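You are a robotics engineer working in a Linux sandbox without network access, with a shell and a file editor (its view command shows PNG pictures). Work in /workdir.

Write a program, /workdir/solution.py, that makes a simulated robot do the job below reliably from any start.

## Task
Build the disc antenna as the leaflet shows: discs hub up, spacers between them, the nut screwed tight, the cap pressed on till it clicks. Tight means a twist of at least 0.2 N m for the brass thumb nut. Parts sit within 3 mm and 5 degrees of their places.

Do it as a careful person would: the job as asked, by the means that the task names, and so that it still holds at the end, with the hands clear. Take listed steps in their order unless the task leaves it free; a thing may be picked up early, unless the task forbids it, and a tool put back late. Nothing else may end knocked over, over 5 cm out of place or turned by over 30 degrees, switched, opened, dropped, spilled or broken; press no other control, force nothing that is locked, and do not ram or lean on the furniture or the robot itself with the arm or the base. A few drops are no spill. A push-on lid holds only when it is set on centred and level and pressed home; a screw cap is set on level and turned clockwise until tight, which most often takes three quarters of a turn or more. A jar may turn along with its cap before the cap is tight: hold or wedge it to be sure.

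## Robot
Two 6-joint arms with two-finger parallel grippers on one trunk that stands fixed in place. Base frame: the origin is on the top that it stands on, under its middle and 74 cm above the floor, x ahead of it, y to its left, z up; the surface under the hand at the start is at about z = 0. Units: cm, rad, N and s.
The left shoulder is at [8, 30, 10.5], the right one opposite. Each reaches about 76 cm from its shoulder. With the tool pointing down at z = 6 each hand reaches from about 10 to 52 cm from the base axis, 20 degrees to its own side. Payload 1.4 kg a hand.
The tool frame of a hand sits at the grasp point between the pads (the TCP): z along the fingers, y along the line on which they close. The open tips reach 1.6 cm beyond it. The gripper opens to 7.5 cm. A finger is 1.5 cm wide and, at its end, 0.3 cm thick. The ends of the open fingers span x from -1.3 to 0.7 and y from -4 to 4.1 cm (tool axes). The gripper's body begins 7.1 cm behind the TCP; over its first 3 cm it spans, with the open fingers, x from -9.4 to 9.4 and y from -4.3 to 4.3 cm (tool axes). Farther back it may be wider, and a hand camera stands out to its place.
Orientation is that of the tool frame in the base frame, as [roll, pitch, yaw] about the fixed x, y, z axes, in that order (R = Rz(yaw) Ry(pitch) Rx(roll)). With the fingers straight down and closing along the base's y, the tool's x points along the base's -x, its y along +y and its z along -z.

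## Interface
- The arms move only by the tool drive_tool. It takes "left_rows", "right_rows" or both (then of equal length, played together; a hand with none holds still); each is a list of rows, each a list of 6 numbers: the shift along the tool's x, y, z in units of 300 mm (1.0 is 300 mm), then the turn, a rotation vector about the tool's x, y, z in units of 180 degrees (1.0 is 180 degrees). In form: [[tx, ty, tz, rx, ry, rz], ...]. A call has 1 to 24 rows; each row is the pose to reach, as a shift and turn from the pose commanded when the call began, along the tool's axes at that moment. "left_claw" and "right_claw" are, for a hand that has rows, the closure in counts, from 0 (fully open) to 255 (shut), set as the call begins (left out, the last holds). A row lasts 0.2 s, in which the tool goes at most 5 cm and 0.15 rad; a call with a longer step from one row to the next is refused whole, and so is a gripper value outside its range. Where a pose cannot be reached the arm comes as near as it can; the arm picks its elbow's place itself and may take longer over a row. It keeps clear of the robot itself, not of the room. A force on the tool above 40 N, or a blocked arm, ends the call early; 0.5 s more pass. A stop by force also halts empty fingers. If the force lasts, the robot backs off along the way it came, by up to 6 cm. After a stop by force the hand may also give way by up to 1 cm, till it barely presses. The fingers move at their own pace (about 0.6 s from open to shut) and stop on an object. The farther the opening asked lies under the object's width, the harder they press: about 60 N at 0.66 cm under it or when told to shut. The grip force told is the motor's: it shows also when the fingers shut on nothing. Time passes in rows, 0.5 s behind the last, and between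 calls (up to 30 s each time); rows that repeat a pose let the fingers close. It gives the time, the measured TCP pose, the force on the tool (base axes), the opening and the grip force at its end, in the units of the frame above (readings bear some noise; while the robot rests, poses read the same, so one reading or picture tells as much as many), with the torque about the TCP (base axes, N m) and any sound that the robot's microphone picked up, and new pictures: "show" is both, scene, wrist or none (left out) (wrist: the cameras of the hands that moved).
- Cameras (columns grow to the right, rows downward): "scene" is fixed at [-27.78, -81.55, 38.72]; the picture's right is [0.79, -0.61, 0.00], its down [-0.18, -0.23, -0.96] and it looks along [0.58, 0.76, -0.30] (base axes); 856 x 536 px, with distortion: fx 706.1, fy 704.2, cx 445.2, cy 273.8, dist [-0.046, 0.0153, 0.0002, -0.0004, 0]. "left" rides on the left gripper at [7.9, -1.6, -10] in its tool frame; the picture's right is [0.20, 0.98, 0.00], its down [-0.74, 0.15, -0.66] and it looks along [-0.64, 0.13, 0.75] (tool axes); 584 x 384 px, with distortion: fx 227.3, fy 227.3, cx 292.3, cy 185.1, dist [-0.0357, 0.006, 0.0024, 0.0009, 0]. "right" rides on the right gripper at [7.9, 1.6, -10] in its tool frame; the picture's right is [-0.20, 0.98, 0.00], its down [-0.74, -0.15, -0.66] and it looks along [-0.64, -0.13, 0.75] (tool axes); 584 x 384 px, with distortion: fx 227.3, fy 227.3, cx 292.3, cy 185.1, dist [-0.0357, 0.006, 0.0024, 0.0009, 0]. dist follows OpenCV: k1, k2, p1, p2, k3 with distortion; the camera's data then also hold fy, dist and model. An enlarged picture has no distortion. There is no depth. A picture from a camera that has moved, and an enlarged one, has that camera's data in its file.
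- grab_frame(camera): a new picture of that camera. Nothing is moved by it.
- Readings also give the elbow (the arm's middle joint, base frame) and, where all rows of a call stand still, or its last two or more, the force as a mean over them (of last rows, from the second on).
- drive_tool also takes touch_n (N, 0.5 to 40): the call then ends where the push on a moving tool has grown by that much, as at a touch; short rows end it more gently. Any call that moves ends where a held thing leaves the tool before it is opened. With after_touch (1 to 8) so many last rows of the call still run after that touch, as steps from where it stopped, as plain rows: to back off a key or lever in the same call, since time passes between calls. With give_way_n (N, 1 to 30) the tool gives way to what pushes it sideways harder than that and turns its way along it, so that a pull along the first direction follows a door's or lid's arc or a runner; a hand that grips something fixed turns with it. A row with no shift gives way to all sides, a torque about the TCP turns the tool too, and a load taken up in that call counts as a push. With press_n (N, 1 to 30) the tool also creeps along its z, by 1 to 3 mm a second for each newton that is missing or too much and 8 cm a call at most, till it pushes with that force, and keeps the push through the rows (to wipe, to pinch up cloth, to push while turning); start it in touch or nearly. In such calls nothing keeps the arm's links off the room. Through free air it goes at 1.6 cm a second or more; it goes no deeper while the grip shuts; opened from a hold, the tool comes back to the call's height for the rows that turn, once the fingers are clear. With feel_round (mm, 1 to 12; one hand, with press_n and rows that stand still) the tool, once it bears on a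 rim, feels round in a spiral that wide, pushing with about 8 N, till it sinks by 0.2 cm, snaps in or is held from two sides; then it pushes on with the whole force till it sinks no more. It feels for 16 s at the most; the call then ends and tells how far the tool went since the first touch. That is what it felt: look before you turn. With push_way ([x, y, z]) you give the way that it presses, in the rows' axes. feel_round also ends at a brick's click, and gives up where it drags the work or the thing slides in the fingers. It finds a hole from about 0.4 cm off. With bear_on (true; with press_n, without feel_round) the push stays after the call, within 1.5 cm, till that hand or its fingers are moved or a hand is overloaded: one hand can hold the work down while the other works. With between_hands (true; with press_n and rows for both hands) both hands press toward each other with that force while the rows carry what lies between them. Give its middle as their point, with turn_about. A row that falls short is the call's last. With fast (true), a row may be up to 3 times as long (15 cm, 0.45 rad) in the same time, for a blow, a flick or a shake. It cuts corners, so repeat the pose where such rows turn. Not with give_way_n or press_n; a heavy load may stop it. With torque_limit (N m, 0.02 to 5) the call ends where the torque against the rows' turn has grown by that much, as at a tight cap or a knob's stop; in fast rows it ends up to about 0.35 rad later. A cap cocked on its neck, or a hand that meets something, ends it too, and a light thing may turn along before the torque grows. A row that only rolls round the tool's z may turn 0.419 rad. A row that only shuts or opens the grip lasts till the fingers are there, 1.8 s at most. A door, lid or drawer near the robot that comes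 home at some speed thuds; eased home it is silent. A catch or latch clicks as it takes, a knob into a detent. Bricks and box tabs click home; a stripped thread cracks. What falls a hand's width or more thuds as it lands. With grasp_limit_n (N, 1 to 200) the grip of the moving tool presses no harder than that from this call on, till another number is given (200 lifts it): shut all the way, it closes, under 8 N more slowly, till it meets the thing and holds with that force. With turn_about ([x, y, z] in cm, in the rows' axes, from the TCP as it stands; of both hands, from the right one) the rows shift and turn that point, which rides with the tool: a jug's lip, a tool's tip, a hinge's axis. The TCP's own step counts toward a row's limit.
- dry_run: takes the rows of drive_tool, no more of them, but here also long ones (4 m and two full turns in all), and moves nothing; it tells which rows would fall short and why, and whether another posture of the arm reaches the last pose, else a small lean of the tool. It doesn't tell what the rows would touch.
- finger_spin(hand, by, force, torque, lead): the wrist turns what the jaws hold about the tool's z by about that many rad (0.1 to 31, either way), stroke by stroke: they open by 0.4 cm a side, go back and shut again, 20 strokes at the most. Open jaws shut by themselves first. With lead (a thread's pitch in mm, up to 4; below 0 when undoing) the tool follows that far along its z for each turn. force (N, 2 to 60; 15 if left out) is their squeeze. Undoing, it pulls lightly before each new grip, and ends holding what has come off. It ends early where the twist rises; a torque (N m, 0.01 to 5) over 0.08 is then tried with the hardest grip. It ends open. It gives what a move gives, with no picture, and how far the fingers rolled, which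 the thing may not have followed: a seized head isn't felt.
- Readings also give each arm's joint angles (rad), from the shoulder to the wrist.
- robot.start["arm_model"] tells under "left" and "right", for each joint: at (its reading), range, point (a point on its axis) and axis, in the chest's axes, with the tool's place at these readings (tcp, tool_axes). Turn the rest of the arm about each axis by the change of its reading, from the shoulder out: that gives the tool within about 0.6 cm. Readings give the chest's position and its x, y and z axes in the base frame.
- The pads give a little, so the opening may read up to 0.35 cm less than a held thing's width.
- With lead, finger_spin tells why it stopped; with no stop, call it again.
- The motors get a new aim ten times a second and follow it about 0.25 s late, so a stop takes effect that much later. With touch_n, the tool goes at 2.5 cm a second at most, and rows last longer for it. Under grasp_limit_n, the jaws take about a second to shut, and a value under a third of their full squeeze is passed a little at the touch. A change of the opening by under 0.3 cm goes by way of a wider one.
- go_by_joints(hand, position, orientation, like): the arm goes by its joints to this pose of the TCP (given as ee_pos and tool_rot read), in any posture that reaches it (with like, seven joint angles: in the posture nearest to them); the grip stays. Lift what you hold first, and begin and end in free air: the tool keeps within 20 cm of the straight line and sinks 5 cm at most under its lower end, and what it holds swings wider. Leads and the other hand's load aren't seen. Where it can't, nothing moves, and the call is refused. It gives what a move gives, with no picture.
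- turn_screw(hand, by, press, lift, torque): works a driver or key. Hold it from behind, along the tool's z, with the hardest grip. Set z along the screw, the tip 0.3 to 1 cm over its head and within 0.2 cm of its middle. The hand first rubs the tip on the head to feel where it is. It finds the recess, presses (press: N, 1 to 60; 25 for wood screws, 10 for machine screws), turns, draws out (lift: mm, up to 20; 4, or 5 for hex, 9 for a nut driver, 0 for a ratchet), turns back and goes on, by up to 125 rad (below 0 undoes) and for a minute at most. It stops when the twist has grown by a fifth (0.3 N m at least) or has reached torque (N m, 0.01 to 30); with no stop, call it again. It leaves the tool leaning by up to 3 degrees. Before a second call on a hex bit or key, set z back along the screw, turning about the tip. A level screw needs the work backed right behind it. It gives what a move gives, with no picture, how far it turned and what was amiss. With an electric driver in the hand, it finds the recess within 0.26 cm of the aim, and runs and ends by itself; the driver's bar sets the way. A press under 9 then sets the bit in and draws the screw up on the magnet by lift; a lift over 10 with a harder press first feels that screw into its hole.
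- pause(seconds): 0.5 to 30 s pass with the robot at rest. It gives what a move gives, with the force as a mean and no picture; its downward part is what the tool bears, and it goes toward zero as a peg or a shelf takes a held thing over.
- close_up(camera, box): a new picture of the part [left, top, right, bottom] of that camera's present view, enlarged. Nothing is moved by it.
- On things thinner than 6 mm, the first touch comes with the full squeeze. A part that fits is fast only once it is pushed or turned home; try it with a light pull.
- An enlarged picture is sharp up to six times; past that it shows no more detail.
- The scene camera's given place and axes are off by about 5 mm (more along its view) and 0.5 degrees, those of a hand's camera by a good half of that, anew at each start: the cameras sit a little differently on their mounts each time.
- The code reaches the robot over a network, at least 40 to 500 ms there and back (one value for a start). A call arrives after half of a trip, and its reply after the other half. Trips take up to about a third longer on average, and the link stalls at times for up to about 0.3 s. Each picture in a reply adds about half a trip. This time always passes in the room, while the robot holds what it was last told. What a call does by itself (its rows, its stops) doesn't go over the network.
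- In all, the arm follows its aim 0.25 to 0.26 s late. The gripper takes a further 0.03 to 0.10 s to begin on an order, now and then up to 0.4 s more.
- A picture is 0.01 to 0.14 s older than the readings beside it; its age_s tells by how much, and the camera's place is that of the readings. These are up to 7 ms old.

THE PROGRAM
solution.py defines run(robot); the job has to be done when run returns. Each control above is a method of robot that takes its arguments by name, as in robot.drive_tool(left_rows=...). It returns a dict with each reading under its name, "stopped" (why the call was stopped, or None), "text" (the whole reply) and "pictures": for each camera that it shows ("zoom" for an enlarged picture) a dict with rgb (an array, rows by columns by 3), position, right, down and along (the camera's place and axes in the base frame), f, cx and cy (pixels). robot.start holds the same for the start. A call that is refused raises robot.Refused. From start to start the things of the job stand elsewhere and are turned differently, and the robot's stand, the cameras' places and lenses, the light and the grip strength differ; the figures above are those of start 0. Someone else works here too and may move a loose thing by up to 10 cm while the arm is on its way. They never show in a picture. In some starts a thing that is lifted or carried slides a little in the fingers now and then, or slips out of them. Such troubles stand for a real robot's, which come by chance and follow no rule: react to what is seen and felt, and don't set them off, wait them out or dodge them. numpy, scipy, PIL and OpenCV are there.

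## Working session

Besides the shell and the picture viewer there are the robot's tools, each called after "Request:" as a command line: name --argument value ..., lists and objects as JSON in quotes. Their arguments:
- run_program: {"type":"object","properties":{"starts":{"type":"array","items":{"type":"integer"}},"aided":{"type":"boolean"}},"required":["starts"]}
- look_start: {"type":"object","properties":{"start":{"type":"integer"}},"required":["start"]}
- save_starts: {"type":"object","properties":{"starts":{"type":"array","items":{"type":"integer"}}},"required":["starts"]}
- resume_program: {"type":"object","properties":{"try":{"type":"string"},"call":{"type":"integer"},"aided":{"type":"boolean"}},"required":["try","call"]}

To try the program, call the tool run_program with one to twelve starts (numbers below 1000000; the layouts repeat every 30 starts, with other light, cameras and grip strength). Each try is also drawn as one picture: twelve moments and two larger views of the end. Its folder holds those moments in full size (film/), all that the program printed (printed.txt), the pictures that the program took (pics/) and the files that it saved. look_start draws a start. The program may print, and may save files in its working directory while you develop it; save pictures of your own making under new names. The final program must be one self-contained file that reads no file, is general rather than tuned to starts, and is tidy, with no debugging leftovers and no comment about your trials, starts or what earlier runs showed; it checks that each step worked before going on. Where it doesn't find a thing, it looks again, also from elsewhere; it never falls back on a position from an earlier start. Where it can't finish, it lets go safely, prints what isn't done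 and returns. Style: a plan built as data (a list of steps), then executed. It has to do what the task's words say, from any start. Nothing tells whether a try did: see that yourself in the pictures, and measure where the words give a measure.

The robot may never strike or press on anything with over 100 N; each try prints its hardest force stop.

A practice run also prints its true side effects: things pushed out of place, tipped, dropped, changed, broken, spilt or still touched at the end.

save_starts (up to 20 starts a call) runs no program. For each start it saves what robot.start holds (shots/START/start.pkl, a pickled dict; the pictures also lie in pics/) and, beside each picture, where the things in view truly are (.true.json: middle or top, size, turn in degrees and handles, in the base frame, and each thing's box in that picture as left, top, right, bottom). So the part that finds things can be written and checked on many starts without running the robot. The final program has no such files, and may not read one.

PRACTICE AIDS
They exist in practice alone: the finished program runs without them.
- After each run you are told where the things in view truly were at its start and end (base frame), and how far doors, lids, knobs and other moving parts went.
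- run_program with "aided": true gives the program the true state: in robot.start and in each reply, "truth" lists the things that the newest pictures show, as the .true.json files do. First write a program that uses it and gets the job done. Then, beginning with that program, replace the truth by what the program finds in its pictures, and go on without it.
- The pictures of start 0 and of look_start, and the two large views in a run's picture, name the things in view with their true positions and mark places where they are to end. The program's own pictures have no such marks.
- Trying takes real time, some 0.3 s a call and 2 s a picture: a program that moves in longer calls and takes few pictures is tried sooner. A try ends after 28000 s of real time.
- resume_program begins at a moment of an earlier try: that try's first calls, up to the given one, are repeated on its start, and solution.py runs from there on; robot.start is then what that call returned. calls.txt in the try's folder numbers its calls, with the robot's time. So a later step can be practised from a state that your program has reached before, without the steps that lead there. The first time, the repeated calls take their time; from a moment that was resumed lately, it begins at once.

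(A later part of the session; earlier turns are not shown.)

View /tmp/m1.png

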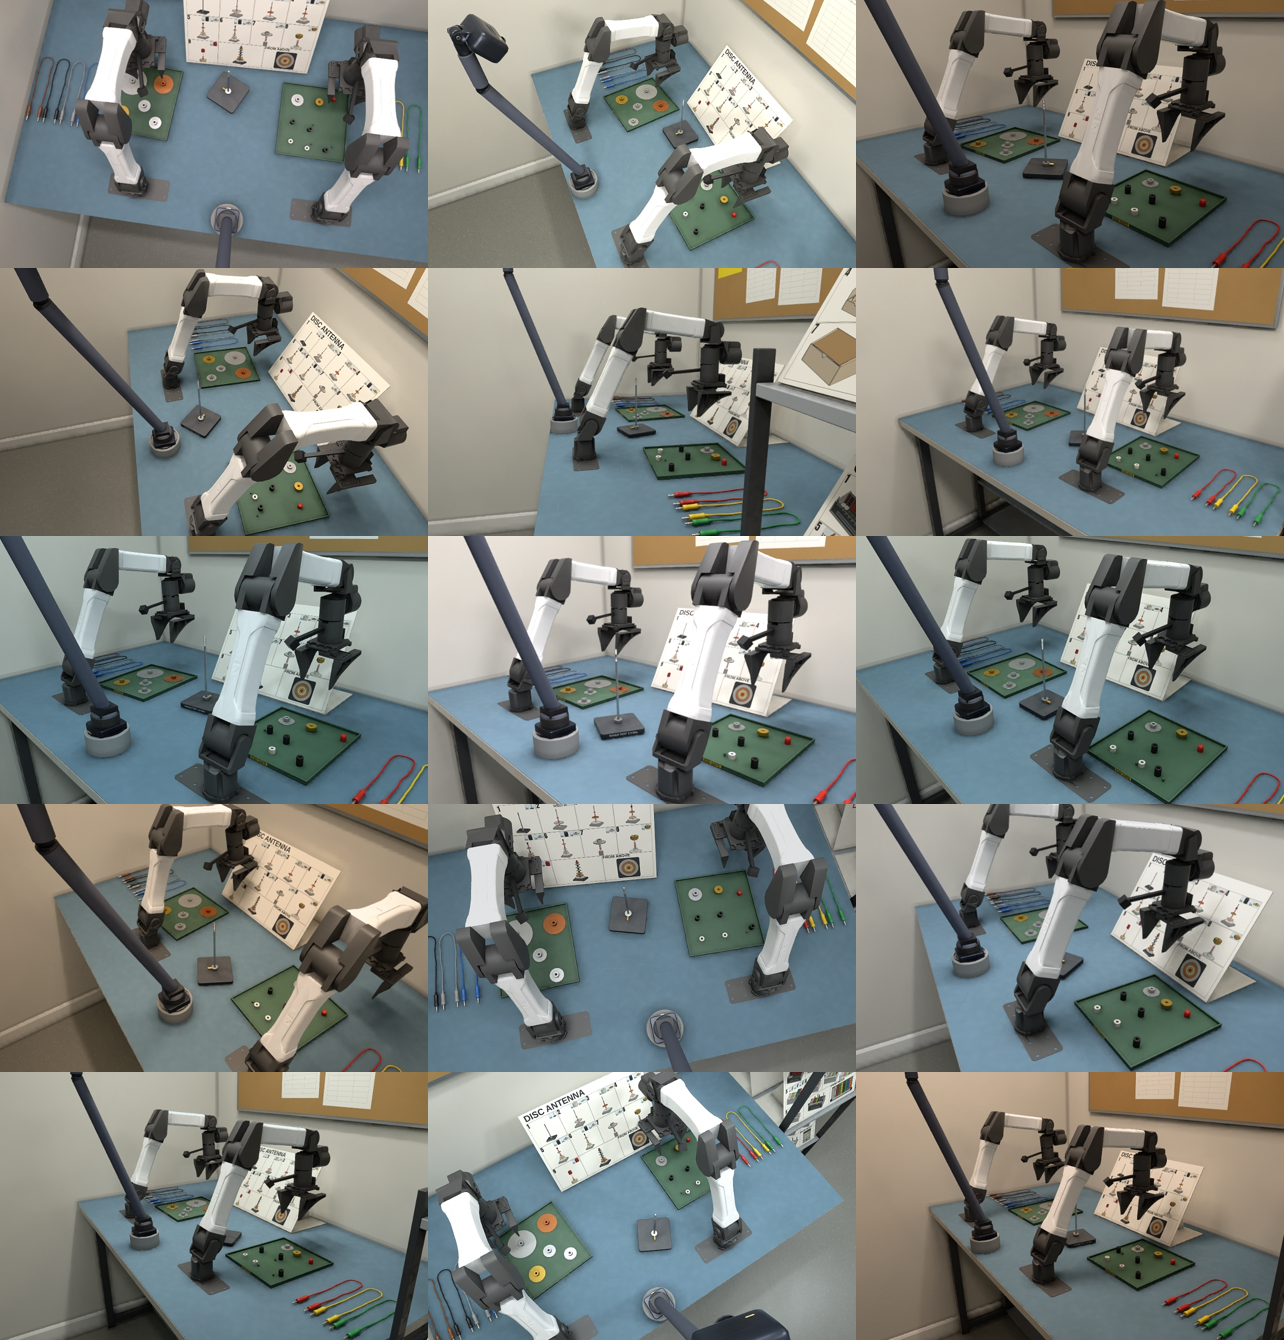

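Request:
run_program --starts '[10]' --aided true

```text
start 10: the program ran to its end; ended at 0 s after 1 calls; force stops 0; side effects: none; picture: runs/004_start10/film.png
truly, at the start (base frame, cm): antenna foot middle [19.7, 2.4, 10.4], turned -67.0 degrees; large silver disc middle [41.5, 36.6, 1.0], turned -89.0 degrees; copper disc middle [42.8, 26.0, 1.0], turned -89.0 degrees; short white spacer middle [27.8, -24.5, 1.0], turned -90.0 degrees; gold disc middle [29.7, 39.2, 1.0], turned -117.0 degrees; long black spacer middle [27.8, -31.5, 1.4], turned -90.0 degrees; small silver disc middle [29.0, 25.4, 1.0], turned -89.0 degrees; long black spacer middle [34.4, -17.5, 1.4], turned -90.0 degrees; small silver disc middle [33.9, 30.5, 1.0], turned -89.0 degrees; long black spacer middle [34.9, -26.0, 1.4], turned 54.0 degrees; small silver disc middle [42.4, -18.5, 1.0], turned -90.0 degrees; brass thumb nut middle [42.4, -25.7, 1.1], turned -90.0 degrees; red tip cap middle [42.4, -31.9, 1.2], turned -90.0 degrees; disc tray middle [36.1, 31.7, 0.6], turned -89.0 degrees; spacer tray middle [35.6, -24.5, 0.6], turned -90.0 degrees; red test lead middle [38.1, -47.0, 0.3]
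truly, at the end (base frame, cm): antenna foot middle [19.7, 2.4, 10.4], turned -67.0 degrees; large silver disc middle [41.5, 36.6, 1.0], turned -89.0 degrees; copper disc middle [42.8, 26.0, 1.0], turned -89.0 degrees; short white spacer middle [27.8, -24.5, 1.0], turned -90.0 degrees; gold disc middle [29.7, 39.2, 1.0], turned -117.0 degrees; long black spacer middle [27.8, -31.5, 1.4], turned -90.0 degrees; small silver disc middle [29.0, 25.4, 1.0], turned -89.0 degrees; long black spacer middle [34.4, -17.5, 1.4], turned -90.0 degrees; small silver disc middle [33.9, 30.5, 1.0], turned -89.0 degrees; long black spacer middle [34.9, -26.0, 1.4], turned 54.0 degrees; small silver disc middle [42.4, -18.5, 1.0], turned -90.0 degrees; brass thumb nut middle [42.4, -25.7, 1.1], turned -90.0 degrees; red tip cap middle [42.4, -31.9, 1.2], turned -90.0 degrees; disc tray middle [36.1, 31.7, 0.6], turned -89.0 degrees; spacer tray middle [35.6, -24.5, 0.6], turned -90.0 degrees; red test lead middle [38.1, -47.0, 0.3]
, '_n', 'start']
2.20 times; it has an f, cx and cy of its own
{'position': array([ -5.77, -72.84, 111.69]), 'right': array([ 0.9266, -0.3759,  0.    ]), 'down': array([-0.2911, -0.7175, -0.6328]), 'along': array([ 0.2379,  0.5864, -0.7743]), 'f': 1554.4, 'cx': -94.5, 'cy': 388.9, 'age_s': 0.09, 'rgb': (537, 856, 3)}
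[{'name': 'antenna foot', 'centre': [19.7, 2.4, 10.4], 'size': [11.0, 11.0, 20.7], 'yaw': -67.0, 'tilt': 0, 'foot_top_z': [0.0, 20.7]}, {'name': 'large silver disc', 'centre': [41.5, 36.6, 1.0], 'size': [9.6, 9.6, 1.2], 'yaw': -89.0, 'tilt': 0, 'foot_top_z': [0.4, 1.6]}, {'name': 'copper disc', 'centre': [42.8, 26.0, 1.0], 'size': [6.8, 6.8, 1.2], 'yaw': -89.0, 'tilt': 0, 'foot_top_z': [0.4, 1.6]}, {'name': 'short white spacer', 'centre': [27.8, -24.5, 1.0], 'size': [1.5, 1.5, 1.1], 'yaw': -90.0, 'tilt': 0, 'foot_top_z': [0.4, 1.5]}, {'name': 'gold disc', 'centre': [29.7, 39.2, 1.0], 'size': [5.4, 5.4, 1.2], 'yaw': -117.0, 'tilt': 0, 'foot_top_z': [0.4, 1.6]}, {'name': 'long black spacer', 'centre': [27.8, -31.5, 1.4], 'size': [1.5, 1.5, 2.0], 'yaw': -90.0, 'tilt': 0, 'foot_top_z': [0.4, 2.4]}, {'name': 'small silver disc', 'centre': [29.0, 25.4, 1.0], 'size': [4.2, 4.2, 1.2], 'yaw': -89.0, 'tilt': 0, 'foot_top_z': [0.4, 1.6]}, {'name': 'long black spacer', 'centre': [34.4, -17.5, 1.4], 'size': [1.5, 1.5, 2.0], 'yaw': -90.0, 'tilt': 0, 'foot_top_z': [0.4, 2.4]}, {'name': 'small silver disc', 'centre': [33.9, 30.5, 1.0], 'size': [4.2, 4.2, 1.2], 'yaw': -89.0, 'tilt': 0, 'foot_top_z': [0.4, 1.6]}, {'name': 'long black spacer', 'centre': [34.9, -26.0, 1.4], 'size': [1.5, 1.5, 2.0], 'yaw': 54.0, 'tilt': 0, 'foot_top_z': [0.4, 2.4]}, {'name': 'small silver disc', 'centre': [42.4, -18.5, 1.0], 'size': [4.2, 4.2, 1.2], 'yaw': -90.0, 'tilt': 0, 'foot_top_z': [0.4, 1.6]}, {'name': 'brass thumb nut', 'centre': [42.4, -25.7, 1.1], 'size': [2.6, 2.6, 1.4], 'yaw': -90.0, 'tilt': 0, 'foot_top_z': [0.4, 1.8]}, {'name': 'red tip cap', 'centre': [42.4, -31.9, 1.2], 'size': [1.4, 1.4, 1.6], 'yaw': -90.0, 'tilt': 0, 'foot_top_z': [0.4, 2.1]}, {'name': 'disc tray', 'centre': [36.1, 31.7, 0.6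], 'size': [23.0, 25.0, 1.1], 'yaw': -89.0, 'tilt': 0, 'foot_top_z': [0.0, 1.1]}, {'name': 'spacer tray', 'centre': [35.6, -24.5, 0.6], 'size': [23.0, 25.0, 1.1], 'yaw': -90.0, 'tilt': 0, 'foot_top_z': [0.0, 1.1]}, {'name': 'red test lead', 'centre': [38.1, -47.0, 0.3], 'corners': [[28.7, -45.0, 0.6], [28.7, -49.0, 0.6], [45.9, -48.5, 0.2], [45.8, -45.5, 0.2]], 'top_z': 0.6}]
```

```bash
cd /workdir; ls -R runs/004_start10; cat runs/004_start10/printed.txt | cut -c1-900 | head -30; cat runs/004_start10/calls.txt
```

```text
runs/004_start10:
calls.txt
film
film.png
pics
printed.txt
solution.py

runs/004_start10/film:
00_0s.png
01_0s.png
02_0s.png
03_0s.png
04_0s.png
05_0s.png
06_0s.png
07_0s.png
08_0s.png
09_0s.png
10_0s.png
11_0s.png

runs/004_start10/pics:
000_left.json
000_left.png
000_right.json
000_right.png
000_scene.json
000_scene.png
001_zoom.json
001_zoom.png
['Refused', '_answer', '_n', 'start']
2.20 times; it has an f, cx and cy of its own
{'position': array([ -5.77, -72.84, 111.69]), 'right': array([ 0.9266, -0.3759,  0.    ]), 'down': array([-0.2911, -0.7175, -0.6328]), 'along': array([ 0.2379,  0.5864, -0.7743]), 'f': 1554.4, 'cx': -94.5, 'cy': 388.9, 'age_s': 0.09, 'rgb': (537, 856, 3)}
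[{'name': 'antenna foot', 'centre': [19.7, 2.4, 10.4], 'size': [11.0, 11.0, 20.7], 'yaw': -67.0, 'tilt': 0, 'foot_top_z': [0.0, 20.7]}, {'name': 'large silver disc', 'centre': [41.5, 36.6, 1.0], 'size': [9.6, 9.6, 1.2], 'yaw': -89.0, 'tilt': 0, 'foot_top_z': [0.4, 1.6]}, {'name': 'copper disc', 'centre': [42.8, 26.0, 1.0], 'size': [6.8, 6.8, 1.2], 'yaw': -89.0, 'tilt': 0, 'foot_top_z': [0.4, 1.6]}, {'name': 'short white spacer', 'centre': [27.8, -24.5, 1.0], 'size': [1.5, 1.5, 1.1], 'yaw': -90.0, 'tilt': 0, 'foot_top_z': [0.4, 1.5]}, {'name': 'gold disc', 'centre': [29.7, 39.2, 1.0], 'size': [5.4, 5.4, 1.2], 'yaw': -117.0, 'tilt': 0, 'foot_top_z': [0.4, 1.6]}, {'name': 'long black spacer', 'centre': [27.8, -31.5, 1.4], 'size': [1.5, 1.5, 2.0], 'yaw': -90.0, 'tilt': 0, 'foot_top_z': [0.4, 2.4]}, {'name': 'small silver disc', 'centre': [29.0, 25.4, 1.0], 'size': [4.2, 4.2, 1.2], 'yaw': -89
1 0.1 s close_up
```

View /workdir/runs/004_start10/film.png

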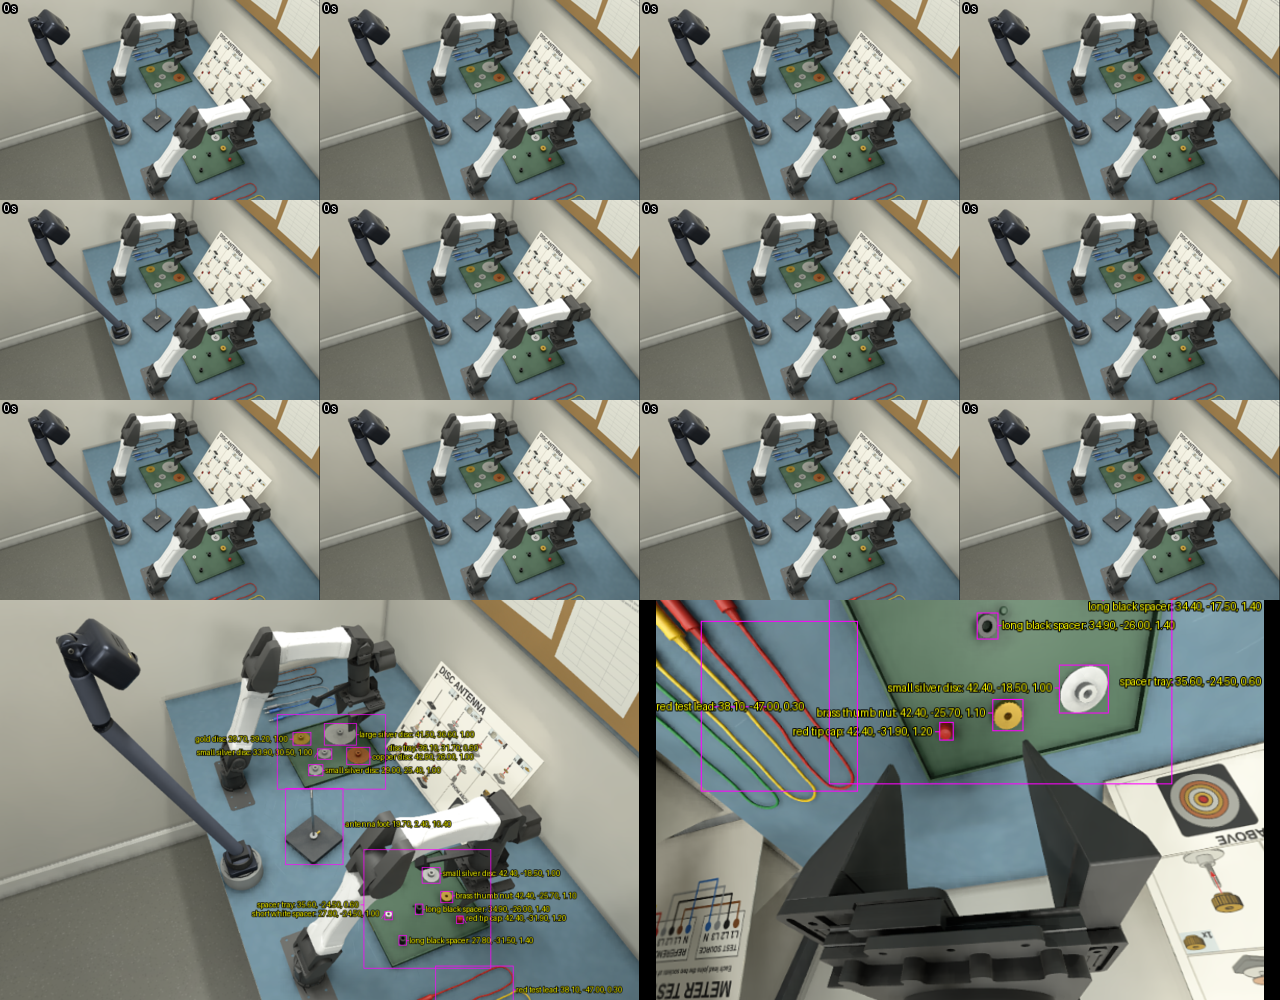

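```bash
cd /workdir; cat > solution.py <<'EOF'
import numpy as np, cv2
from PIL import Image
def proj(p,P):
    d=np.array(P)-p['position']
    return p['cx']+p['f']*d@p['right']/(d@p['along']), p['cy']+p['f']*d@p['down']/(d@p['along'])
def run(robot):
    for b in [[20,60,200,300],[150,20,350,250],[100,150,330,350],[20,180,220,360],[290,200,430,330]]:
        r=robot.close_up(camera='scene',box=b)
        print(r['text'])
EOF
```

```text
(no output)
```

Request:
run_program --starts '[6]'

```text
start 6: the program ran to its end; ended at 3 s after 5 calls; force stops 0; side effects: none; picture: runs/005_start6/film.png
truly, at the start (base frame, cm): antenna foot middle [36.7, -1.5, 10.4], turned -120.0 degrees; large silver disc middle [40.6, 26.7, 1.0], turned -80.0 degrees; short white spacer middle [27.8, -27.5, 1.0], turned -90.0 degrees; copper disc middle [43.4, 16.5, 1.0], turned -80.0 degrees; short white spacer middle [27.8, -34.5, 1.0], turned -90.0 degrees; gold disc middle [28.9, 26.0, 1.0], turned -80.0 degrees; long black spacer middle [27.8, -41.5, 1.4], turned -90.0 degrees; small silver disc middle [29.9, 13.8, 1.0], turned -80.0 degrees; long black spacer middle [34.4, -27.5, 1.4], turned -90.0 degrees; small silver disc middle [34.0, 19.5, 1.0], turned -80.0 degrees; long black spacer middle [33.4, -33.8, 1.4], turned -31.0 degrees; small silver disc middle [42.4, -28.5, 1.0], turned -90.0 degrees; brass thumb nut middle [42.4, -35.7, 1.1], turned -90.0 degrees; red tip cap middle [42.4, -41.9, 1.2], turned -90.0 degrees; spacer tray middle [35.6, -34.5, 0.6], turned -90.0 degrees; disc tray middle [36.0, 21.1, 0.6], turned -80.0 degrees
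truly, at the end (base frame, cm): antenna foot middle [36.7, -1.5, 10.4], turned -120.0 degrees; large silver disc middle [40.6, 26.7, 1.0], turned -80.0 degrees; short white spacer middle [27.8, -27.5, 1.0], turned -90.0 degrees; copper disc middle [43.4, 16.5, 1.0], turned -80.0 degrees; short white spacer middle [27.8, -34.5, 1.0], turned -90.0 degrees; gold disc middle [28.9, 26.0, 1.0], turned -80.0 degrees; long black spacer middle [27.8, -41.5, 1.4], turned -90.0 degrees; small silver disc middle [29.9, 13.8, 1.0], turned -80.0 degrees; long black spacer middle [34.4, -27.5, 1.4], turned -90.0 degrees; small silver disc middle [34.0, 19.5, 1.0], turned -80.0 degrees; long black spacer middle [33.4, -33.8, 1.4], turned -31.0 degrees; small silver disc middle [42.4, -28.5, 1.0], turned -90.0 degrees; brass thumb nut middle [42.4, -35.7, 1.1], turned -90.0 degrees; red tip cap middle [42.4, -41.9, 1.2], turned -90.0 degrees; spacer tray middle [35.6, -34.5, 0.6], turned -90.0 degrees; disc tray middle [36.0, 21.1, 0.6], turned -80.0 degrees
2.19 times; it has an f, cx and cy of its own
2.29 times; it has an f, cx and cy of its own
2.64 times; it has an f, cx and cy of its own
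2.92 times; it has an f, cx and cy of its own
4.10 times; it has an f, cx and cy of its own
```

View /workdir/runs/005_start6/pics/003_zoom.png

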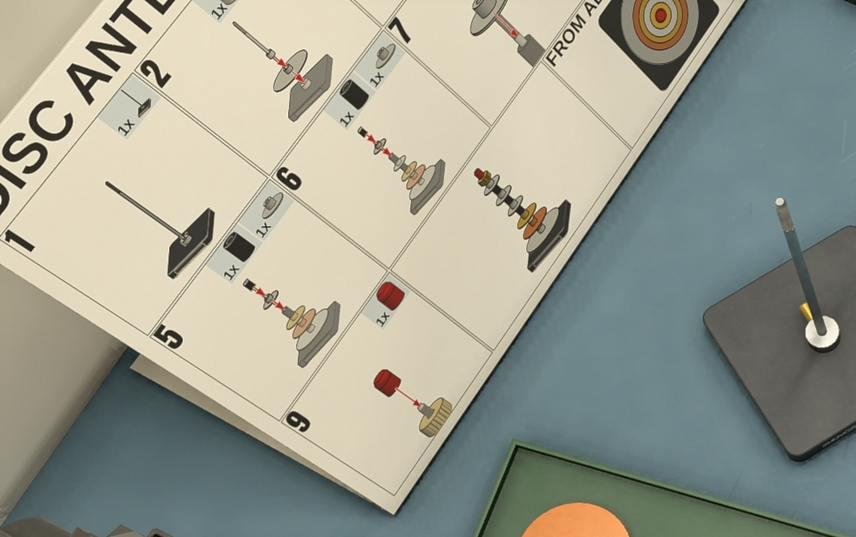

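View /workdir/runs/005_start6/pics/005_zoom.png

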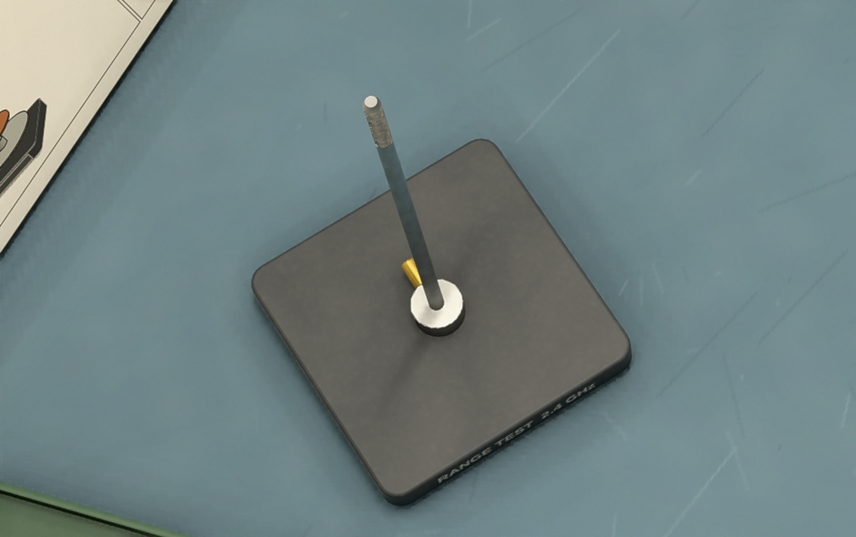

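```bash
cd /workdir; cat > /tmp/leaf.py <<'EOF'
import json,glob
for s in range(30):
    for c in ['scene','left','right']:
        for x in json.load(open(f'shots/{s}/pics/000_{c}.true.json'))['things']:
            if 'leaf' in x['name'] and c=='scene': print(s,x)
    print(s,json.load(open(f'shots/{s}/pics/000_scene.json'))['position'], json.load(open(f'shots/{s}/pics/000_scene.json'))['f'],json.load(open(f'shots/{s}/pics/000_right.json'))['f'],json.load(open(f'shots/{s}/pics/000_right.json'))['position'],json.load(open(f'shots/{s}/pics/000_right.json'))['along'])
EOF
python3 /tmp/leaf.py
cat > solution.py <<'EOF'
import numpy as np, cv2
from PIL import Image
def run(robot):
    for x in range(4):
      for y in range(2):
        b=[30+x*70,60+y*140,30+x*70+140,60+y*140+140]
        r=robot.close_up(camera='scene',box=b)
EOF
```

```text
0 [-27.78, -81.55, 38.72] 706.1 227.3 [32.0, -28.08, 23.12] [0.6487, -0.132, -0.7496]
1 [-30.79, -70.42, 36.63] 706.1 227.3 [31.99, -28.06, 23.14] [0.645, -0.1323, -0.7527]
2 [-38.42, -73.95, 47.61] 706.1 227.3 [32.08, -28.04, 23.13] [0.6459, -0.1333, -0.7517]
3 [-8.43, -86.09, 50.41] 680.6 227.3 [32.09, -28.05, 23.07] [0.6481, -0.134, -0.7497]
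4 [-23.73, -110.46, 50.67] 706.1 227.3 [32.08, -28.05, 23.09] [0.6468, -0.1335, -0.7509]
5 [-39.93, -65.49, 50.67] 706.1 227.3 [32.01, -28.08, 23.09] [0.6478, -0.1331, -0.7501]
6 [9.83, 25.69, 99.66] 668.4 227.3 [32.0, -28.04, 23.14] [0.6475, -0.1311, -0.7508]
7 [5.29, 3.85, 108.16] 648.7 227.3 [32.06, -28.14, 23.12] [0.649, -0.1349, -0.7488]
8 [-11.33, 3.09, 104.55] 700.2 227.3 [31.96, -28.14, 23.11] [0.6473, -0.1325, -0.7506]
9 [10.83, -84.21, 33.22] 706.1 227.3 [32.04, -27.98, 23.1] [0.6467, -0.1328, -0.7512]
10 [-5.77, -72.84, 111.69] 706.1 227.3 [32.04, -28.26, 23.11] [0.6498, -0.1239, -0.7499]
11 [-23.7, -113.72, 65.48] 706.1 227.3 [32.03, -27.99, 23.11] [0.6485, -0.1325, -0.7496]
12 [-2.7, 3.27, 103.1] 631.4 227.3 [32.04, -28.01, 23.11] [0.648, -0.1313, -0.7503]
13 [-23.56, -72.72, 44.97] 706.1 227.3 [32.06, -28.09, 23.12] [0.6458, -0.1332, -0.7518]
14 [-16.2, -26.09, 89.03] 558.7 227.3 [32.07, -28.06, 23.12] [0.6468, -0.1325, -0.751]
15 [9.16, 1.63, 106.57] 646.7 227.3 [32.0, -28.08, 23.13] [0.6482, -0.1355, -0.7494]
16 [-4.25, -70.83, 110.97] 706.1 227.3 [32.03, -28.0, 23.12] [0.6464, -0.1329, -0.7513]
17 [-32.05, -68.69, 41.61] 706.1 227.3 [31.96, -28.08, 23.13] [0.6457, -0.1317, -0.7521]
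18 [3.86, -56.41, 81.24] 564.6 227.3 [32.04, -28.06, 23.12] [0.6466, -0.1307, -0.7515]
19 [2.22, -129.87, 37.72] 706.1 227.3 [32.07, -28.05, 23.12] [0.646, -0.1298, -0.7523]
20 [-61.37, -86.43, 55.86] 706.1 227.3 [32.07, -28.05, 23.08] [0.6484, -0.1338, -0.7494]
21 [-33.12, -67.51, 43.37] 706.1 227.3 [32.11, -28.1, 23.08] [0.6468, -0.1312, -0.7512]
22 [-36.5, -66.69, 38.08] 706.1 227.3 [32.0, -28.09, 23.09] [0.6498, -0.1327, -0.7484]
23 [-33.59, -74.23, 52.66] 706.1 227.3 [32.1, -28.01, 23.12] [0.6468, -0.1325, -0.7511]
24 {'name': 'antenna leaflet', 'centre': [54.1, 19.0, 13.3], 'size': [42.0, 19.3, 26.5], 'yaw': -89.0, 'tilt': 0, 'foot_top_z': [0.0, 26.5], 'box': [443, 52, 683, 294]}
24 [-19.39, -49.13, 75.1] 617.3 227.3 [32.03, -28.0, 23.11] [0.6483, -0.1314, -0.75]
25 [-2.41, 4.41, 102.04] 706.1 227.3 [32.0, -27.99, 23.1] [0.6466, -0.1325, -0.7512]
26 {'name': 'antenna leaflet', 'centre': [55.9, -22.4, 13.3], 'size': [42.0, 19.3, 26.5], 'yaw': -90.0, 'tilt': 0, 'foot_top_z': [0.0, 26.5], 'box': [509, 97, 835, 401]}
26 [-12.14, -85.11, 51.81] 667.8 227.3 [32.03, -28.0, 23.11] [0.6473, -0.1339, -0.7504]
27 [-37.14, -108.77, 51.94] 706.1 227.3 [32.06, -28.08, 23.1] [0.6476, -0.1351, -0.7499]
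28 [-5.0, 6.85, 105.56] 652.3 227.3 [32.02, -28.12, 23.08] [0.6476, -0.133, -0.7502]
29 [-37.95, -110.14, 53.3] 706.1 227.3 [32.07, -28.02, 23.1] [0.6475, -0.1317, -0.7506]
```

Request:
run_program --starts '[6]'

```text
start 6: the program ran to its end; ended at 5 s after 8 calls; force stops 0; side effects: none; picture: runs/006_start6/film.png
truly, at the start (base frame, cm): antenna foot middle [36.7, -1.5, 10.4], turned -120.0 degrees; large silver disc middle [40.6, 26.7, 1.0], turned -80.0 degrees; short white spacer middle [27.8, -27.5, 1.0], turned -90.0 degrees; copper disc middle [43.4, 16.5, 1.0], turned -80.0 degrees; short white spacer middle [27.8, -34.5, 1.0], turned -90.0 degrees; gold disc middle [28.9, 26.0, 1.0], turned -80.0 degrees; long black spacer middle [27.8, -41.5, 1.4], turned -90.0 degrees; small silver disc middle [29.9, 13.8, 1.0], turned -80.0 degrees; long black spacer middle [34.4, -27.5, 1.4], turned -90.0 degrees; small silver disc middle [34.0, 19.5, 1.0], turned -80.0 degrees; long black spacer middle [33.4, -33.8, 1.4], turned -31.0 degrees; small silver disc middle [42.4, -28.5, 1.0], turned -90.0 degrees; brass thumb nut middle [42.4, -35.7, 1.1], turned -90.0 degrees; red tip cap middle [42.4, -41.9, 1.2], turned -90.0 degrees; spacer tray middle [35.6, -34.5, 0.6], turned -90.0 degrees; disc tray middle [36.0, 21.1, 0.6], turned -80.0 degrees
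truly, at the end (base frame, cm): antenna foot middle [36.7, -1.5, 10.4], turned -120.0 degrees; large silver disc middle [40.6, 26.7, 1.0], turned -80.0 degrees; short white spacer middle [27.8, -27.5, 1.0], turned -90.0 degrees; copper disc middle [43.4, 16.5, 1.0], turned -80.0 degrees; short white spacer middle [27.8, -34.5, 1.0], turned -90.0 degrees; gold disc middle [28.9, 26.0, 1.0], turned -80.0 degrees; long black spacer middle [27.8, -41.5, 1.4], turned -90.0 degrees; small silver disc middle [29.9, 13.8, 1.0], turned -80.0 degrees; long black spacer middle [34.4, -27.5, 1.4], turned -90.0 degrees; small silver disc middle [34.0, 19.5, 1.0], turned -80.0 degrees; long black spacer middle [33.4, -33.8, 1.4], turned -31.0 degrees; small silver disc middle [42.4, -28.5, 1.0], turned -90.0 degrees; brass thumb nut middle [42.4, -35.7, 1.1], turned -90.0 degrees; red tip cap middle [42.4, -41.9, 1.2], turned -90.0 degrees; spacer tray middle [35.6, -34.5, 0.6], turned -90.0 degrees; disc tray middle [36.0, 21.1, 0.6], turned -80.0 degrees
```

```bash
cd /workdir; cat > /tmp/rect.py <<'EOF'
import json,glob,numpy as np,cv2,sys
d='runs/006_start6/pics'
# leaflet plane: bottom edge x0, leaning back
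cy=float(sys.argv[1]); x0=float(sys.argv[2])
W,H=1500,1080
u=np.linspace(23,-23,W)+cy; v=np.linspace(32,-1,H)
U,V=np.meshgrid(u,v)
a=np.radians(float(sys.argv[3]))
P=np.stack([x0+V*np.cos(a),U,V*np.sin(a)],-1)
acc=np.zeros((H,W,3));n=np.zeros((H,W))
for f in sorted(glob.glob(d+'/*zoom.json')):
    p=json.load(open(f)); im=cv2.imread(f[:-4]+'png')
    D=P-np.array(p['position']); z=D@np.array(p['along'])
    x=p['cx']+p['f']*(D@np.array(p['right']))/z; y=p['cy']+p['f']*(D@np.array(p['down']))/z
    m=(x>2)&(y>2)&(x<im.shape[1]-3)&(y<im.shape[0]-3)
    acc+=cv2.remap(im,x.astype('f4'),y.astype('f4'),cv2.INTER_CUBIC)*m[...,None]; n+=m
cv2.imwrite('/tmp/leaf.png',np.clip(acc/np.maximum(n,1)[...,None]*1.2,0,255))
EOF
python3 /tmp/rect.py -3 51 58
```

```text
[ WARN:0@0.600] global loadsave.cpp:1063 imwrite_ Unsupported depth image for selected encoder is fallbacked to CV_8U.
```

View /tmp/leaf.png

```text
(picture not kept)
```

```bash
cd /workdir; mkdir -p dev
cat > dev/kin.py <<'EOF'
import numpy as np, pickle
from scipy.spatial.transform import Rotation as Rot
from scipy.optimize import least_squares
class Arm:
    def __init__(s,m,chest=(0,0,10.5)):
        k=[0,1,3,4,5,6]
        s.at=np.array(m['at'])[k]; s.rng=np.array(m['range'])[k]
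        s.pt=np.array(m['point'])[k]+chest; s.ax=np.array(m['axis'])[k]; s.ax/=np.linalg.norm(s.ax,axis=1)[:,None]
        s.tcp=np.array(m['tcp'])+chest; s.R=Rot.from_matrix(np.array(m['tool_axes']).T).as_matrix()
    def fk(s,q):
        R=np.eye(3);t=np.zeros(3)
        for i in range(6):
            r=Rot.from_rotvec(s.ax[i]*(q[i]-s.at[i])).as_matrix()
            t=t+R@(s.pt[i]-r@s.pt[i]);R=R@r
        return R@s.tcp+t,R@s.R
    def ik(s,p,R,q0=None):
        def f(q):
            a,b=s.fk(q); return np.r_[a-p,20*Rot.from_matrix(b@R.T).as_rotvec()]
        r=least_squares(f,s.at if q0 is None else q0,bounds=(s.rng[:,0],s.rng[:,1]))
        return r.x,np.linalg.norm(r.fun)
def toolR(az,tilt):
    return Rot.from_euler('z',az).as_matrix()@Rot.from_euler('y',-tilt).as_matrix()@np.diag([-1.,1,-1])
if __name__=='__main__':
    st=pickle.load(open('/workdir/shots/0/start.pkl','rb'))
    A=Arm(st['arm_model']['right'])
    for z in [2,5,12,17,20,23,26]:
        print('z',z)
        for r in [12,16,20,25,30,35,40,45,50,55]:
            ok=[t for t in range(0,100,5) if A.ik(np.array([6+r,-30,z]),toolR(0,np.radians(t)))[1]<0.05]
            print('  r',r,(ok[0],ok[-1]) if ok else None,end='')
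        print()
EOF
python3 dev/kin.py
```

```text
z 2
  r 12 (0, 40)  r 16 (0, 50)  r 20 (0, 55)  r 25 (0, 60)  r 30 (0, 65)  r 35 (0, 75)  r 40 (0, 80)  r 45 (0, 85)  r 50 (10, 90)  r 55 (20, 95)
z 5
  r 12 (0, 45)  r 16 (0, 55)  r 20 (0, 65)  r 25 (0, 65)  r 30 (0, 70)  r 35 (0, 80)  r 40 (0, 85)  r 45 (0, 85)  r 50 (15, 90)  r 55 (25, 95)
z 12
  r 12 (0, 55)  r 16 (0, 65)  r 20 (0, 70)  r 25 (0, 80)  r 30 (0, 85)  r 35 (0, 95)  r 40 (5, 95)  r 45 (10, 95)  r 50 (20, 95)  r 55 (30, 95)
z 17
  r 12 (5, 65)  r 16 (0, 70)  r 20 (0, 80)  r 25 (0, 95)  r 30 (5, 95)  r 35 (5, 95)  r 40 (10, 95)  r 45 (20, 95)  r 50 (25, 95)  r 55 (35, 95)
z 20
  r 12 (20, 70)  r 16 (10, 75)  r 20 (10, 85)  r 25 (10, 95)  r 30 (10, 95)  r 35 (10, 95)  r 40 (15, 95)  r 45 (25, 95)  r 50 (30, 95)  r 55 (40, 95)
z 23
  r 12 (30, 75)  r 16 (20, 80)  r 20 (15, 90)  r 25 (15, 95)  r 30 (15, 95)  r 35 (20, 95)  r 40 (20, 95)  r 45 (30, 95)  r 50 (35, 95)  r 55 (45, 95)
z 26
  r 12 (35, 80)  r 16 (30, 85)  r 20 (25, 95)  r 25 (20, 95)  r 30 (20, 95)  r 35 (25, 95)  r 40 (30, 95)  r 45 (35, 95)  r 50 (40, 95)  r 55 (50, 95)
```

```bash
cd /workdir; cat > dev/base.py <<'EOF'
import numpy as np, cv2, pickle, time
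from scipy.spatial.transform import Rotation as Rot
from scipy.optimize import least_squares
np.set_printoptions(precision=3, suppress=True, linewidth=200)
def rv(v): return Rot.from_rotvec(v).as_matrix()
def lg(R): return Rot.from_matrix(R).as_rotvec()
def toolR(az,tilt):
    return rv([0,0,az])@rv([0,-tilt,0])@np.diag([-1.,1,-1])
class Kin:
    def __init__(s,m,chest=(0,0,10.5)):
        k=[0,1,3,4,5,6]
        s.at=np.array(m['at'])[k]; s.rng=np.array(m['range'])[k]
        s.pt=np.array(m['point'])[k]+chest; s.ax=np.array(m['axis'])[k]; s.ax/=np.linalg.norm(s.ax,axis=1)[:,None]
        s.tcp=np.array(m['tcp'])+chest; s.R=Rot.from_matrix(np.array(m['tool_axes']).T).as_matrix()
    def fk(s,q):
        R=np.eye(3);t=np.zeros(3)
        for i in range(6):
            r=rv(s.ax[i]*(q[i]-s.at[i]))
            t=t+R@(s.pt[i]-r@s.pt[i]);R=R@r
        return R@s.tcp+t,R@s.R
    def ik(s,p,R,q0=None):
        def f(q):
            a,b=s.fk(q); return np.r_[a-p,20*lg(b@R.T)]
        r=least_squares(f,s.at if q0 is None else np.clip(q0,s.rng[:,0]+1e-4,s.rng[:,1]-1e-4),bounds=(s.rng[:,0],s.rng[:,1]))
        return r.x,np.linalg.norm(r.fun)
LOG=[]
class H:
    def __init__(s,robot,n):
        s.robot=robot;s.n=n;s.kin=Kin(robot.start['arm_model'][n]);s.read(robot.start);s.cp,s.cR=s.p.copy(),s.R.copy()
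    def read(s,r):
        s.r=r;s.p=np.array(r[s.n+'_ee_pos']);s.R=Rot.from_euler('xyz',r[s.n+'_tool_rot']).as_matrix()
        s.q=np.array(r[s.n+'_joint angles'])[[0,1,3,4,5,6]];s.F=np.array(r[s.n+'_force']);s.w=r[s.n+'_width']
    def rows(s,poses,claw=None,**kw):
        rows=[[float(x) for x in np.r_[s.cR.T@(p-s.cp)/30,lg(s.cR.T@R)/np.pi]] for p,R in poses]
        a={s.n+'_rows':rows,**kw}
        if claw is not None:a[s.n+'_claw']=int(claw)
        r=s.robot.drive_tool(**a);s.read(r)
        s.cp,s.cR=np.array(poses[-1][0],float),poses[-1][1]
        LOG.append(dict(hand=s.n,cp=s.cp.copy(),cR=s.cR.copy(),n=len(rows),kw=kw,r={k:v for k,v in r.items() if k!='pictures'}))
        if r['stopped']: print('STOP',r['stopped'])
        return r
    def go(s,p,R=None,claw=None,step=3.,hold=0,**kw):
        R=s.cR if R is None else R;p=np.array(p,float)
        w=lg(s.cR.T@R);n=int(max(1,np.ceil(np.linalg.norm(p-s.cp)/step),np.ceil(np.linalg.norm(w)/.13)))
        P=[(s.cp+(p-s.cp)*i/n,s.cR@rv(w*i/n)) for i in range(1,n+1)]+[(p,R)]*hold
        while P:
            r=s.rows(P[:24],claw,**kw);P=P[24:]
            if r['stopped']:break
        return r
    def err(s): return np.r_[s.p-s.cp,np.degrees(lg(s.R@s.cR.T))]
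def proj(p,P):
    d=np.array(P)-p['position']
    return np.array([p['cx']+p['f']*(d@p['right'])/(d@p['along']), p['cy']+p['f']*(d@p['down'])/(d@p['along'])])
def zoom(robot,cam,c,w,h=None):
    W,Hh=(856,536) if cam=='scene' else (584,384)
    h=h or w*Hh/W
    x=min(max(c[0]-w/2,0),W-w);y=min(max(c[1]-h/2,0),Hh-h)
    r=robot.close_up(camera=cam,box=[int(x),int(y),int(x+w),int(y+h)])
    LOG.append(dict(zoom=cam,r={k:v for k,v in r.items() if k!='pictures'}))
    return r['pictures']['zoom']
def save(): pickle.dump(LOG,open('log.pkl','wb'))
EOF
cat > dev/e1.py <<'EOF'
def run(robot):
    L,R=H(robot,'left'),H(robot,'right')
    sc=robot.start['pictures']['scene']
    r=robot.dry_run(right_rows=[[0,0,-10/30,0,0,0]]);print(r['text'])
    r=R.go(R.cp,hold=2);print(r['text']);print(R.err())
    # side view for the scene camera
    R.go([30,-42,14],toolR(0,0));print(R.err())
    zoom(robot,'scene',proj(sc,R.p+[2,0,7]),300,260)
    R.go(R.cp,claw=255,hold=4);print(R.err(),R.w,R.r['right_grasp_force'])
    zoom(robot,'scene',proj(sc,R.p+[2,0,2]),150,120)
    robot.grab_frame(camera='right')
    zoom(robot,'right',(292,175),100)
    R.go([30,-42,14],toolR(np.pi/2,0),claw=200);print(R.err(),R.w)
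    zoom(robot,'scene',proj(sc,R.p+[0,2,7]),300,260)
    zoom(robot,'scene',proj(sc,R.p+[0,2,2]),150,120)
    zoom(robot,'right',(292,175),100)
    R.go([30,-42,14],toolR(-np.pi/2,0),claw=100);print(R.err(),R.w)
    zoom(robot,'scene',proj(sc,R.p+[0,-2,7]),300,260)
    R.go([30,-30,14],toolR(0,0),claw=0);print(R.err(),R.w)
    for ax in range(3):
        for d in [.1]*8+[-.1]*12+[.1]*4:
            R.go(R.cp+np.eye(3)[ax]*d);print(ax,d,R.p,R.err(),R.F)
    save()
EOF
cat dev/base.py dev/e1.py > solution.py
```

```text
(no output)
```

Request:
run_program --starts '[9]' --aided true

```text
start 9: the program ran to its end; ended at 86 s after 88 calls; force stops 0; side effects: none; picture: runs/007_start9/film.png
truly, at the start (base frame, cm): antenna foot middle [28.7, 5.8, 10.4], turned 148.0 degrees; large silver disc middle [35.0, 35.4, 1.0], turned -83.0 degrees; short white spacer middle [24.7, -17.1, 1.0], turned -180.0 degrees; copper disc middle [37.4, 25.0, 1.0], turned -83.0 degrees; short white spacer middle [24.1, -25.8, 1.0], turned -91.0 degrees; gold disc middle [23.3, 35.2, 1.0], turned -83.0 degrees; long black spacer middle [24.0, -32.8, 1.4], turned -91.0 degrees; small silver disc middle [23.8, 23.0, 1.0], turned -83.0 degrees; long black spacer middle [30.8, -18.9, 1.4], turned -91.0 degrees; small silver disc middle [26.2, 29.0, 1.0], turned -173.0 degrees; long black spacer middle [30.7, -25.9, 1.4], turned -91.0 degrees; small silver disc middle [38.0, -19.1, 1.0], turned 148.0 degrees; brass thumb nut middle [38.7, -27.2, 1.1], turned -91.0 degrees; red tip cap middle [38.6, -33.4, 1.2], turned -91.0 degrees; spacer tray middle [31.9, -25.9, 0.6], turned -91.0 degrees; disc tray middle [30.2, 30.0, 0.6], turned -83.0 degrees
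truly, at the end (base frame, cm): antenna foot middle [28.7, 5.8, 10.4], turned 148.0 degrees; large silver disc middle [35.0, 35.4, 1.0], turned -83.0 degrees; short white spacer middle [24.7, -17.1, 1.0], turned -180.0 degrees; copper disc middle [37.4, 25.0, 1.0], turned -83.0 degrees; short white spacer middle [24.1, -25.8, 1.0], turned -91.0 degrees; gold disc middle [23.3, 35.2, 1.0], turned -83.0 degrees; long black spacer middle [24.0, -32.8, 1.4], turned -91.0 degrees; small silver disc middle [23.8, 23.0, 1.0], turned -83.0 degrees; long black spacer middle [30.8, -18.9, 1.4], turned -91.0 degrees; small silver disc middle [26.2, 29.0, 1.0], turned -173.0 degrees; long black spacer middle [30.7, -25.9, 1.4], turned -91.0 degrees; small silver disc middle [38.0, -19.1, 1.0], turned 148.0 degrees; brass thumb nut middle [38.7, -27.2, 1.1], turned -91.0 degrees; red tip cap middle [38.6, -33.4, 1.2], turned -91.0 degrees; spacer tray middle [31.9, -25.9, 0.6], turned -91.0 degrees; disc tray middle [30.2, 30.0, 0.6], turned -83.0 degrees
-30.15  13.99] [-0.01   0.15  -0.01   0.206  0.114 -0.378] [1.9 0.8 2.4]
1 0.1 [ 29.98 -30.1   14.  ] [-0.02   0.1    0.     0.206  0.114 -0.321] [2.8 0.7 2.3]
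1 0.1 [ 29.97 -30.    14.  ] [-0.03   0.1    0.     0.206  0.114 -0.091] [ 2.  -0.7  1.4]
1 0.1 [ 29.97 -30.    14.  ] [-0.03   0.     0.     0.206  0.114 -0.091] [ 2.7 -0.5  1.1]
2 0.1 [ 29.99 -29.93  14.02] [-0.01   0.07  -0.08   0.206  0.115  0.091] [-1.4 -1.1 -3.2]
2 0.1 [ 30.15 -29.92  14.19] [ 0.15   0.08  -0.01   0.206 -0.229  0.034] [-4.6 -0.9 -3.3]
2 0.1 [ 30.14 -29.91  14.28] [ 0.14   0.09  -0.02   0.206 -0.229  0.092] [-3.3 -0.4 -3. ]
2 0.1 [ 30.09 -29.91  14.31] [ 0.09   0.09  -0.09   0.206 -0.114  0.091] [-3.6 -0.7 -3.4]
2 0.1 [ 30.05 -29.93  14.43] [ 0.05   0.07  -0.07   0.206 -0.114  0.091] [-4.  -0.6 -3.5]
2 0.1 [ 30.02 -29.92  14.54] [ 0.02   0.08  -0.06   0.206 -0.114  0.091] [-2.  -1.2 -2.8]
2 0.1 [ 30.01 -29.92  14.55] [ 0.01   0.08  -0.15   0.206  0.     0.091] [-0.7 -1.4 -2.4]
2 0.1 [ 30.08 -29.92  14.79] [ 0.08   0.08  -0.01   0.206 -0.229  0.092] [-4.1 -0.7 -3.2]
2 -0.1 [ 30.08 -29.91  14.79] [ 0.08   0.09   0.09   0.206 -0.229  0.092] [ 0.3 -1.4  0.4]
2 -0.1 [ 29.96 -29.81  14.65] [-0.04   0.19   0.05   0.206  0.115  0.263] [ 3.6 -1.2  1.7]
2 -0.1 [ 29.89 -29.83  14.58] [-0.11   0.17   0.08   0.205  0.23   0.263] [ 3.  -0.2  2.4]
2 -0.1 [ 29.83 -29.84  14.42] [-0.17   0.16   0.02   0.205  0.401  0.205] [ 3.1 -0.6  1.7]
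2 -0.1 [ 29.86 -29.84  14.4 ] [-0.14   0.16   0.1    0.148  0.287  0.205] [ 1.9 -0.3  1.9]
2 -0.1 [ 29.88 -29.86  14.39] [-0.12   0.14   0.19   0.148  0.287  0.205] [-0.9 -0.3  0.9]
2 -0.1 [ 29.87 -29.88  14.28] [-0.13   0.12   0.18   0.205  0.401  0.205] [ 2.3 -0.6  2.8]
2 -0.1 [ 29.94 -29.89  14.17] [-0.06   0.11   0.17   0.206  0.287  0.091] [1.2 0.1 2.8]
2 -0.1 [ 29.93 -29.91  14.  ] [-0.07   0.09   0.1    0.206  0.287  0.091] [0.4 0.2 2. ]
2 -0.1 [ 29.93 -29.89  13.87] [-0.07   0.11   0.07   0.206  0.287  0.091] [1.7 0.1 2.3]
2 -0.1 [ 29.93 -29.9   13.78] [-0.07   0.1    0.08   0.206  0.287  0.091] [2.  0.1 2.3]
2 -0.1 [ 29.87 -29.87  13.69] [-0.13   0.13   0.09   0.148  0.401  0.205] [ 2.  -0.2  2.5]
2 0.1 [ 29.96 -29.88  13.73] [-0.04   0.12   0.03   0.205  0.23   0.205] [-4.6 -0.5 -1.4]
2 0.1 [ 30.03 -29.89  13.78] [ 0.03   0.11  -0.02   0.206  0.115  0.091] [-4.   0.3 -3.3]
2 0.1 [ 30.02 -29.89  13.8 ] [ 0.02   0.11  -0.1    0.206  0.115  0.206] [-2.6  0.1 -3.3]
2 0.1 [ 30.09 -29.86  13.89] [ 0.09   0.14  -0.11   0.206 -0.114  0.206] [-2.3 -0.4 -3.4]
```

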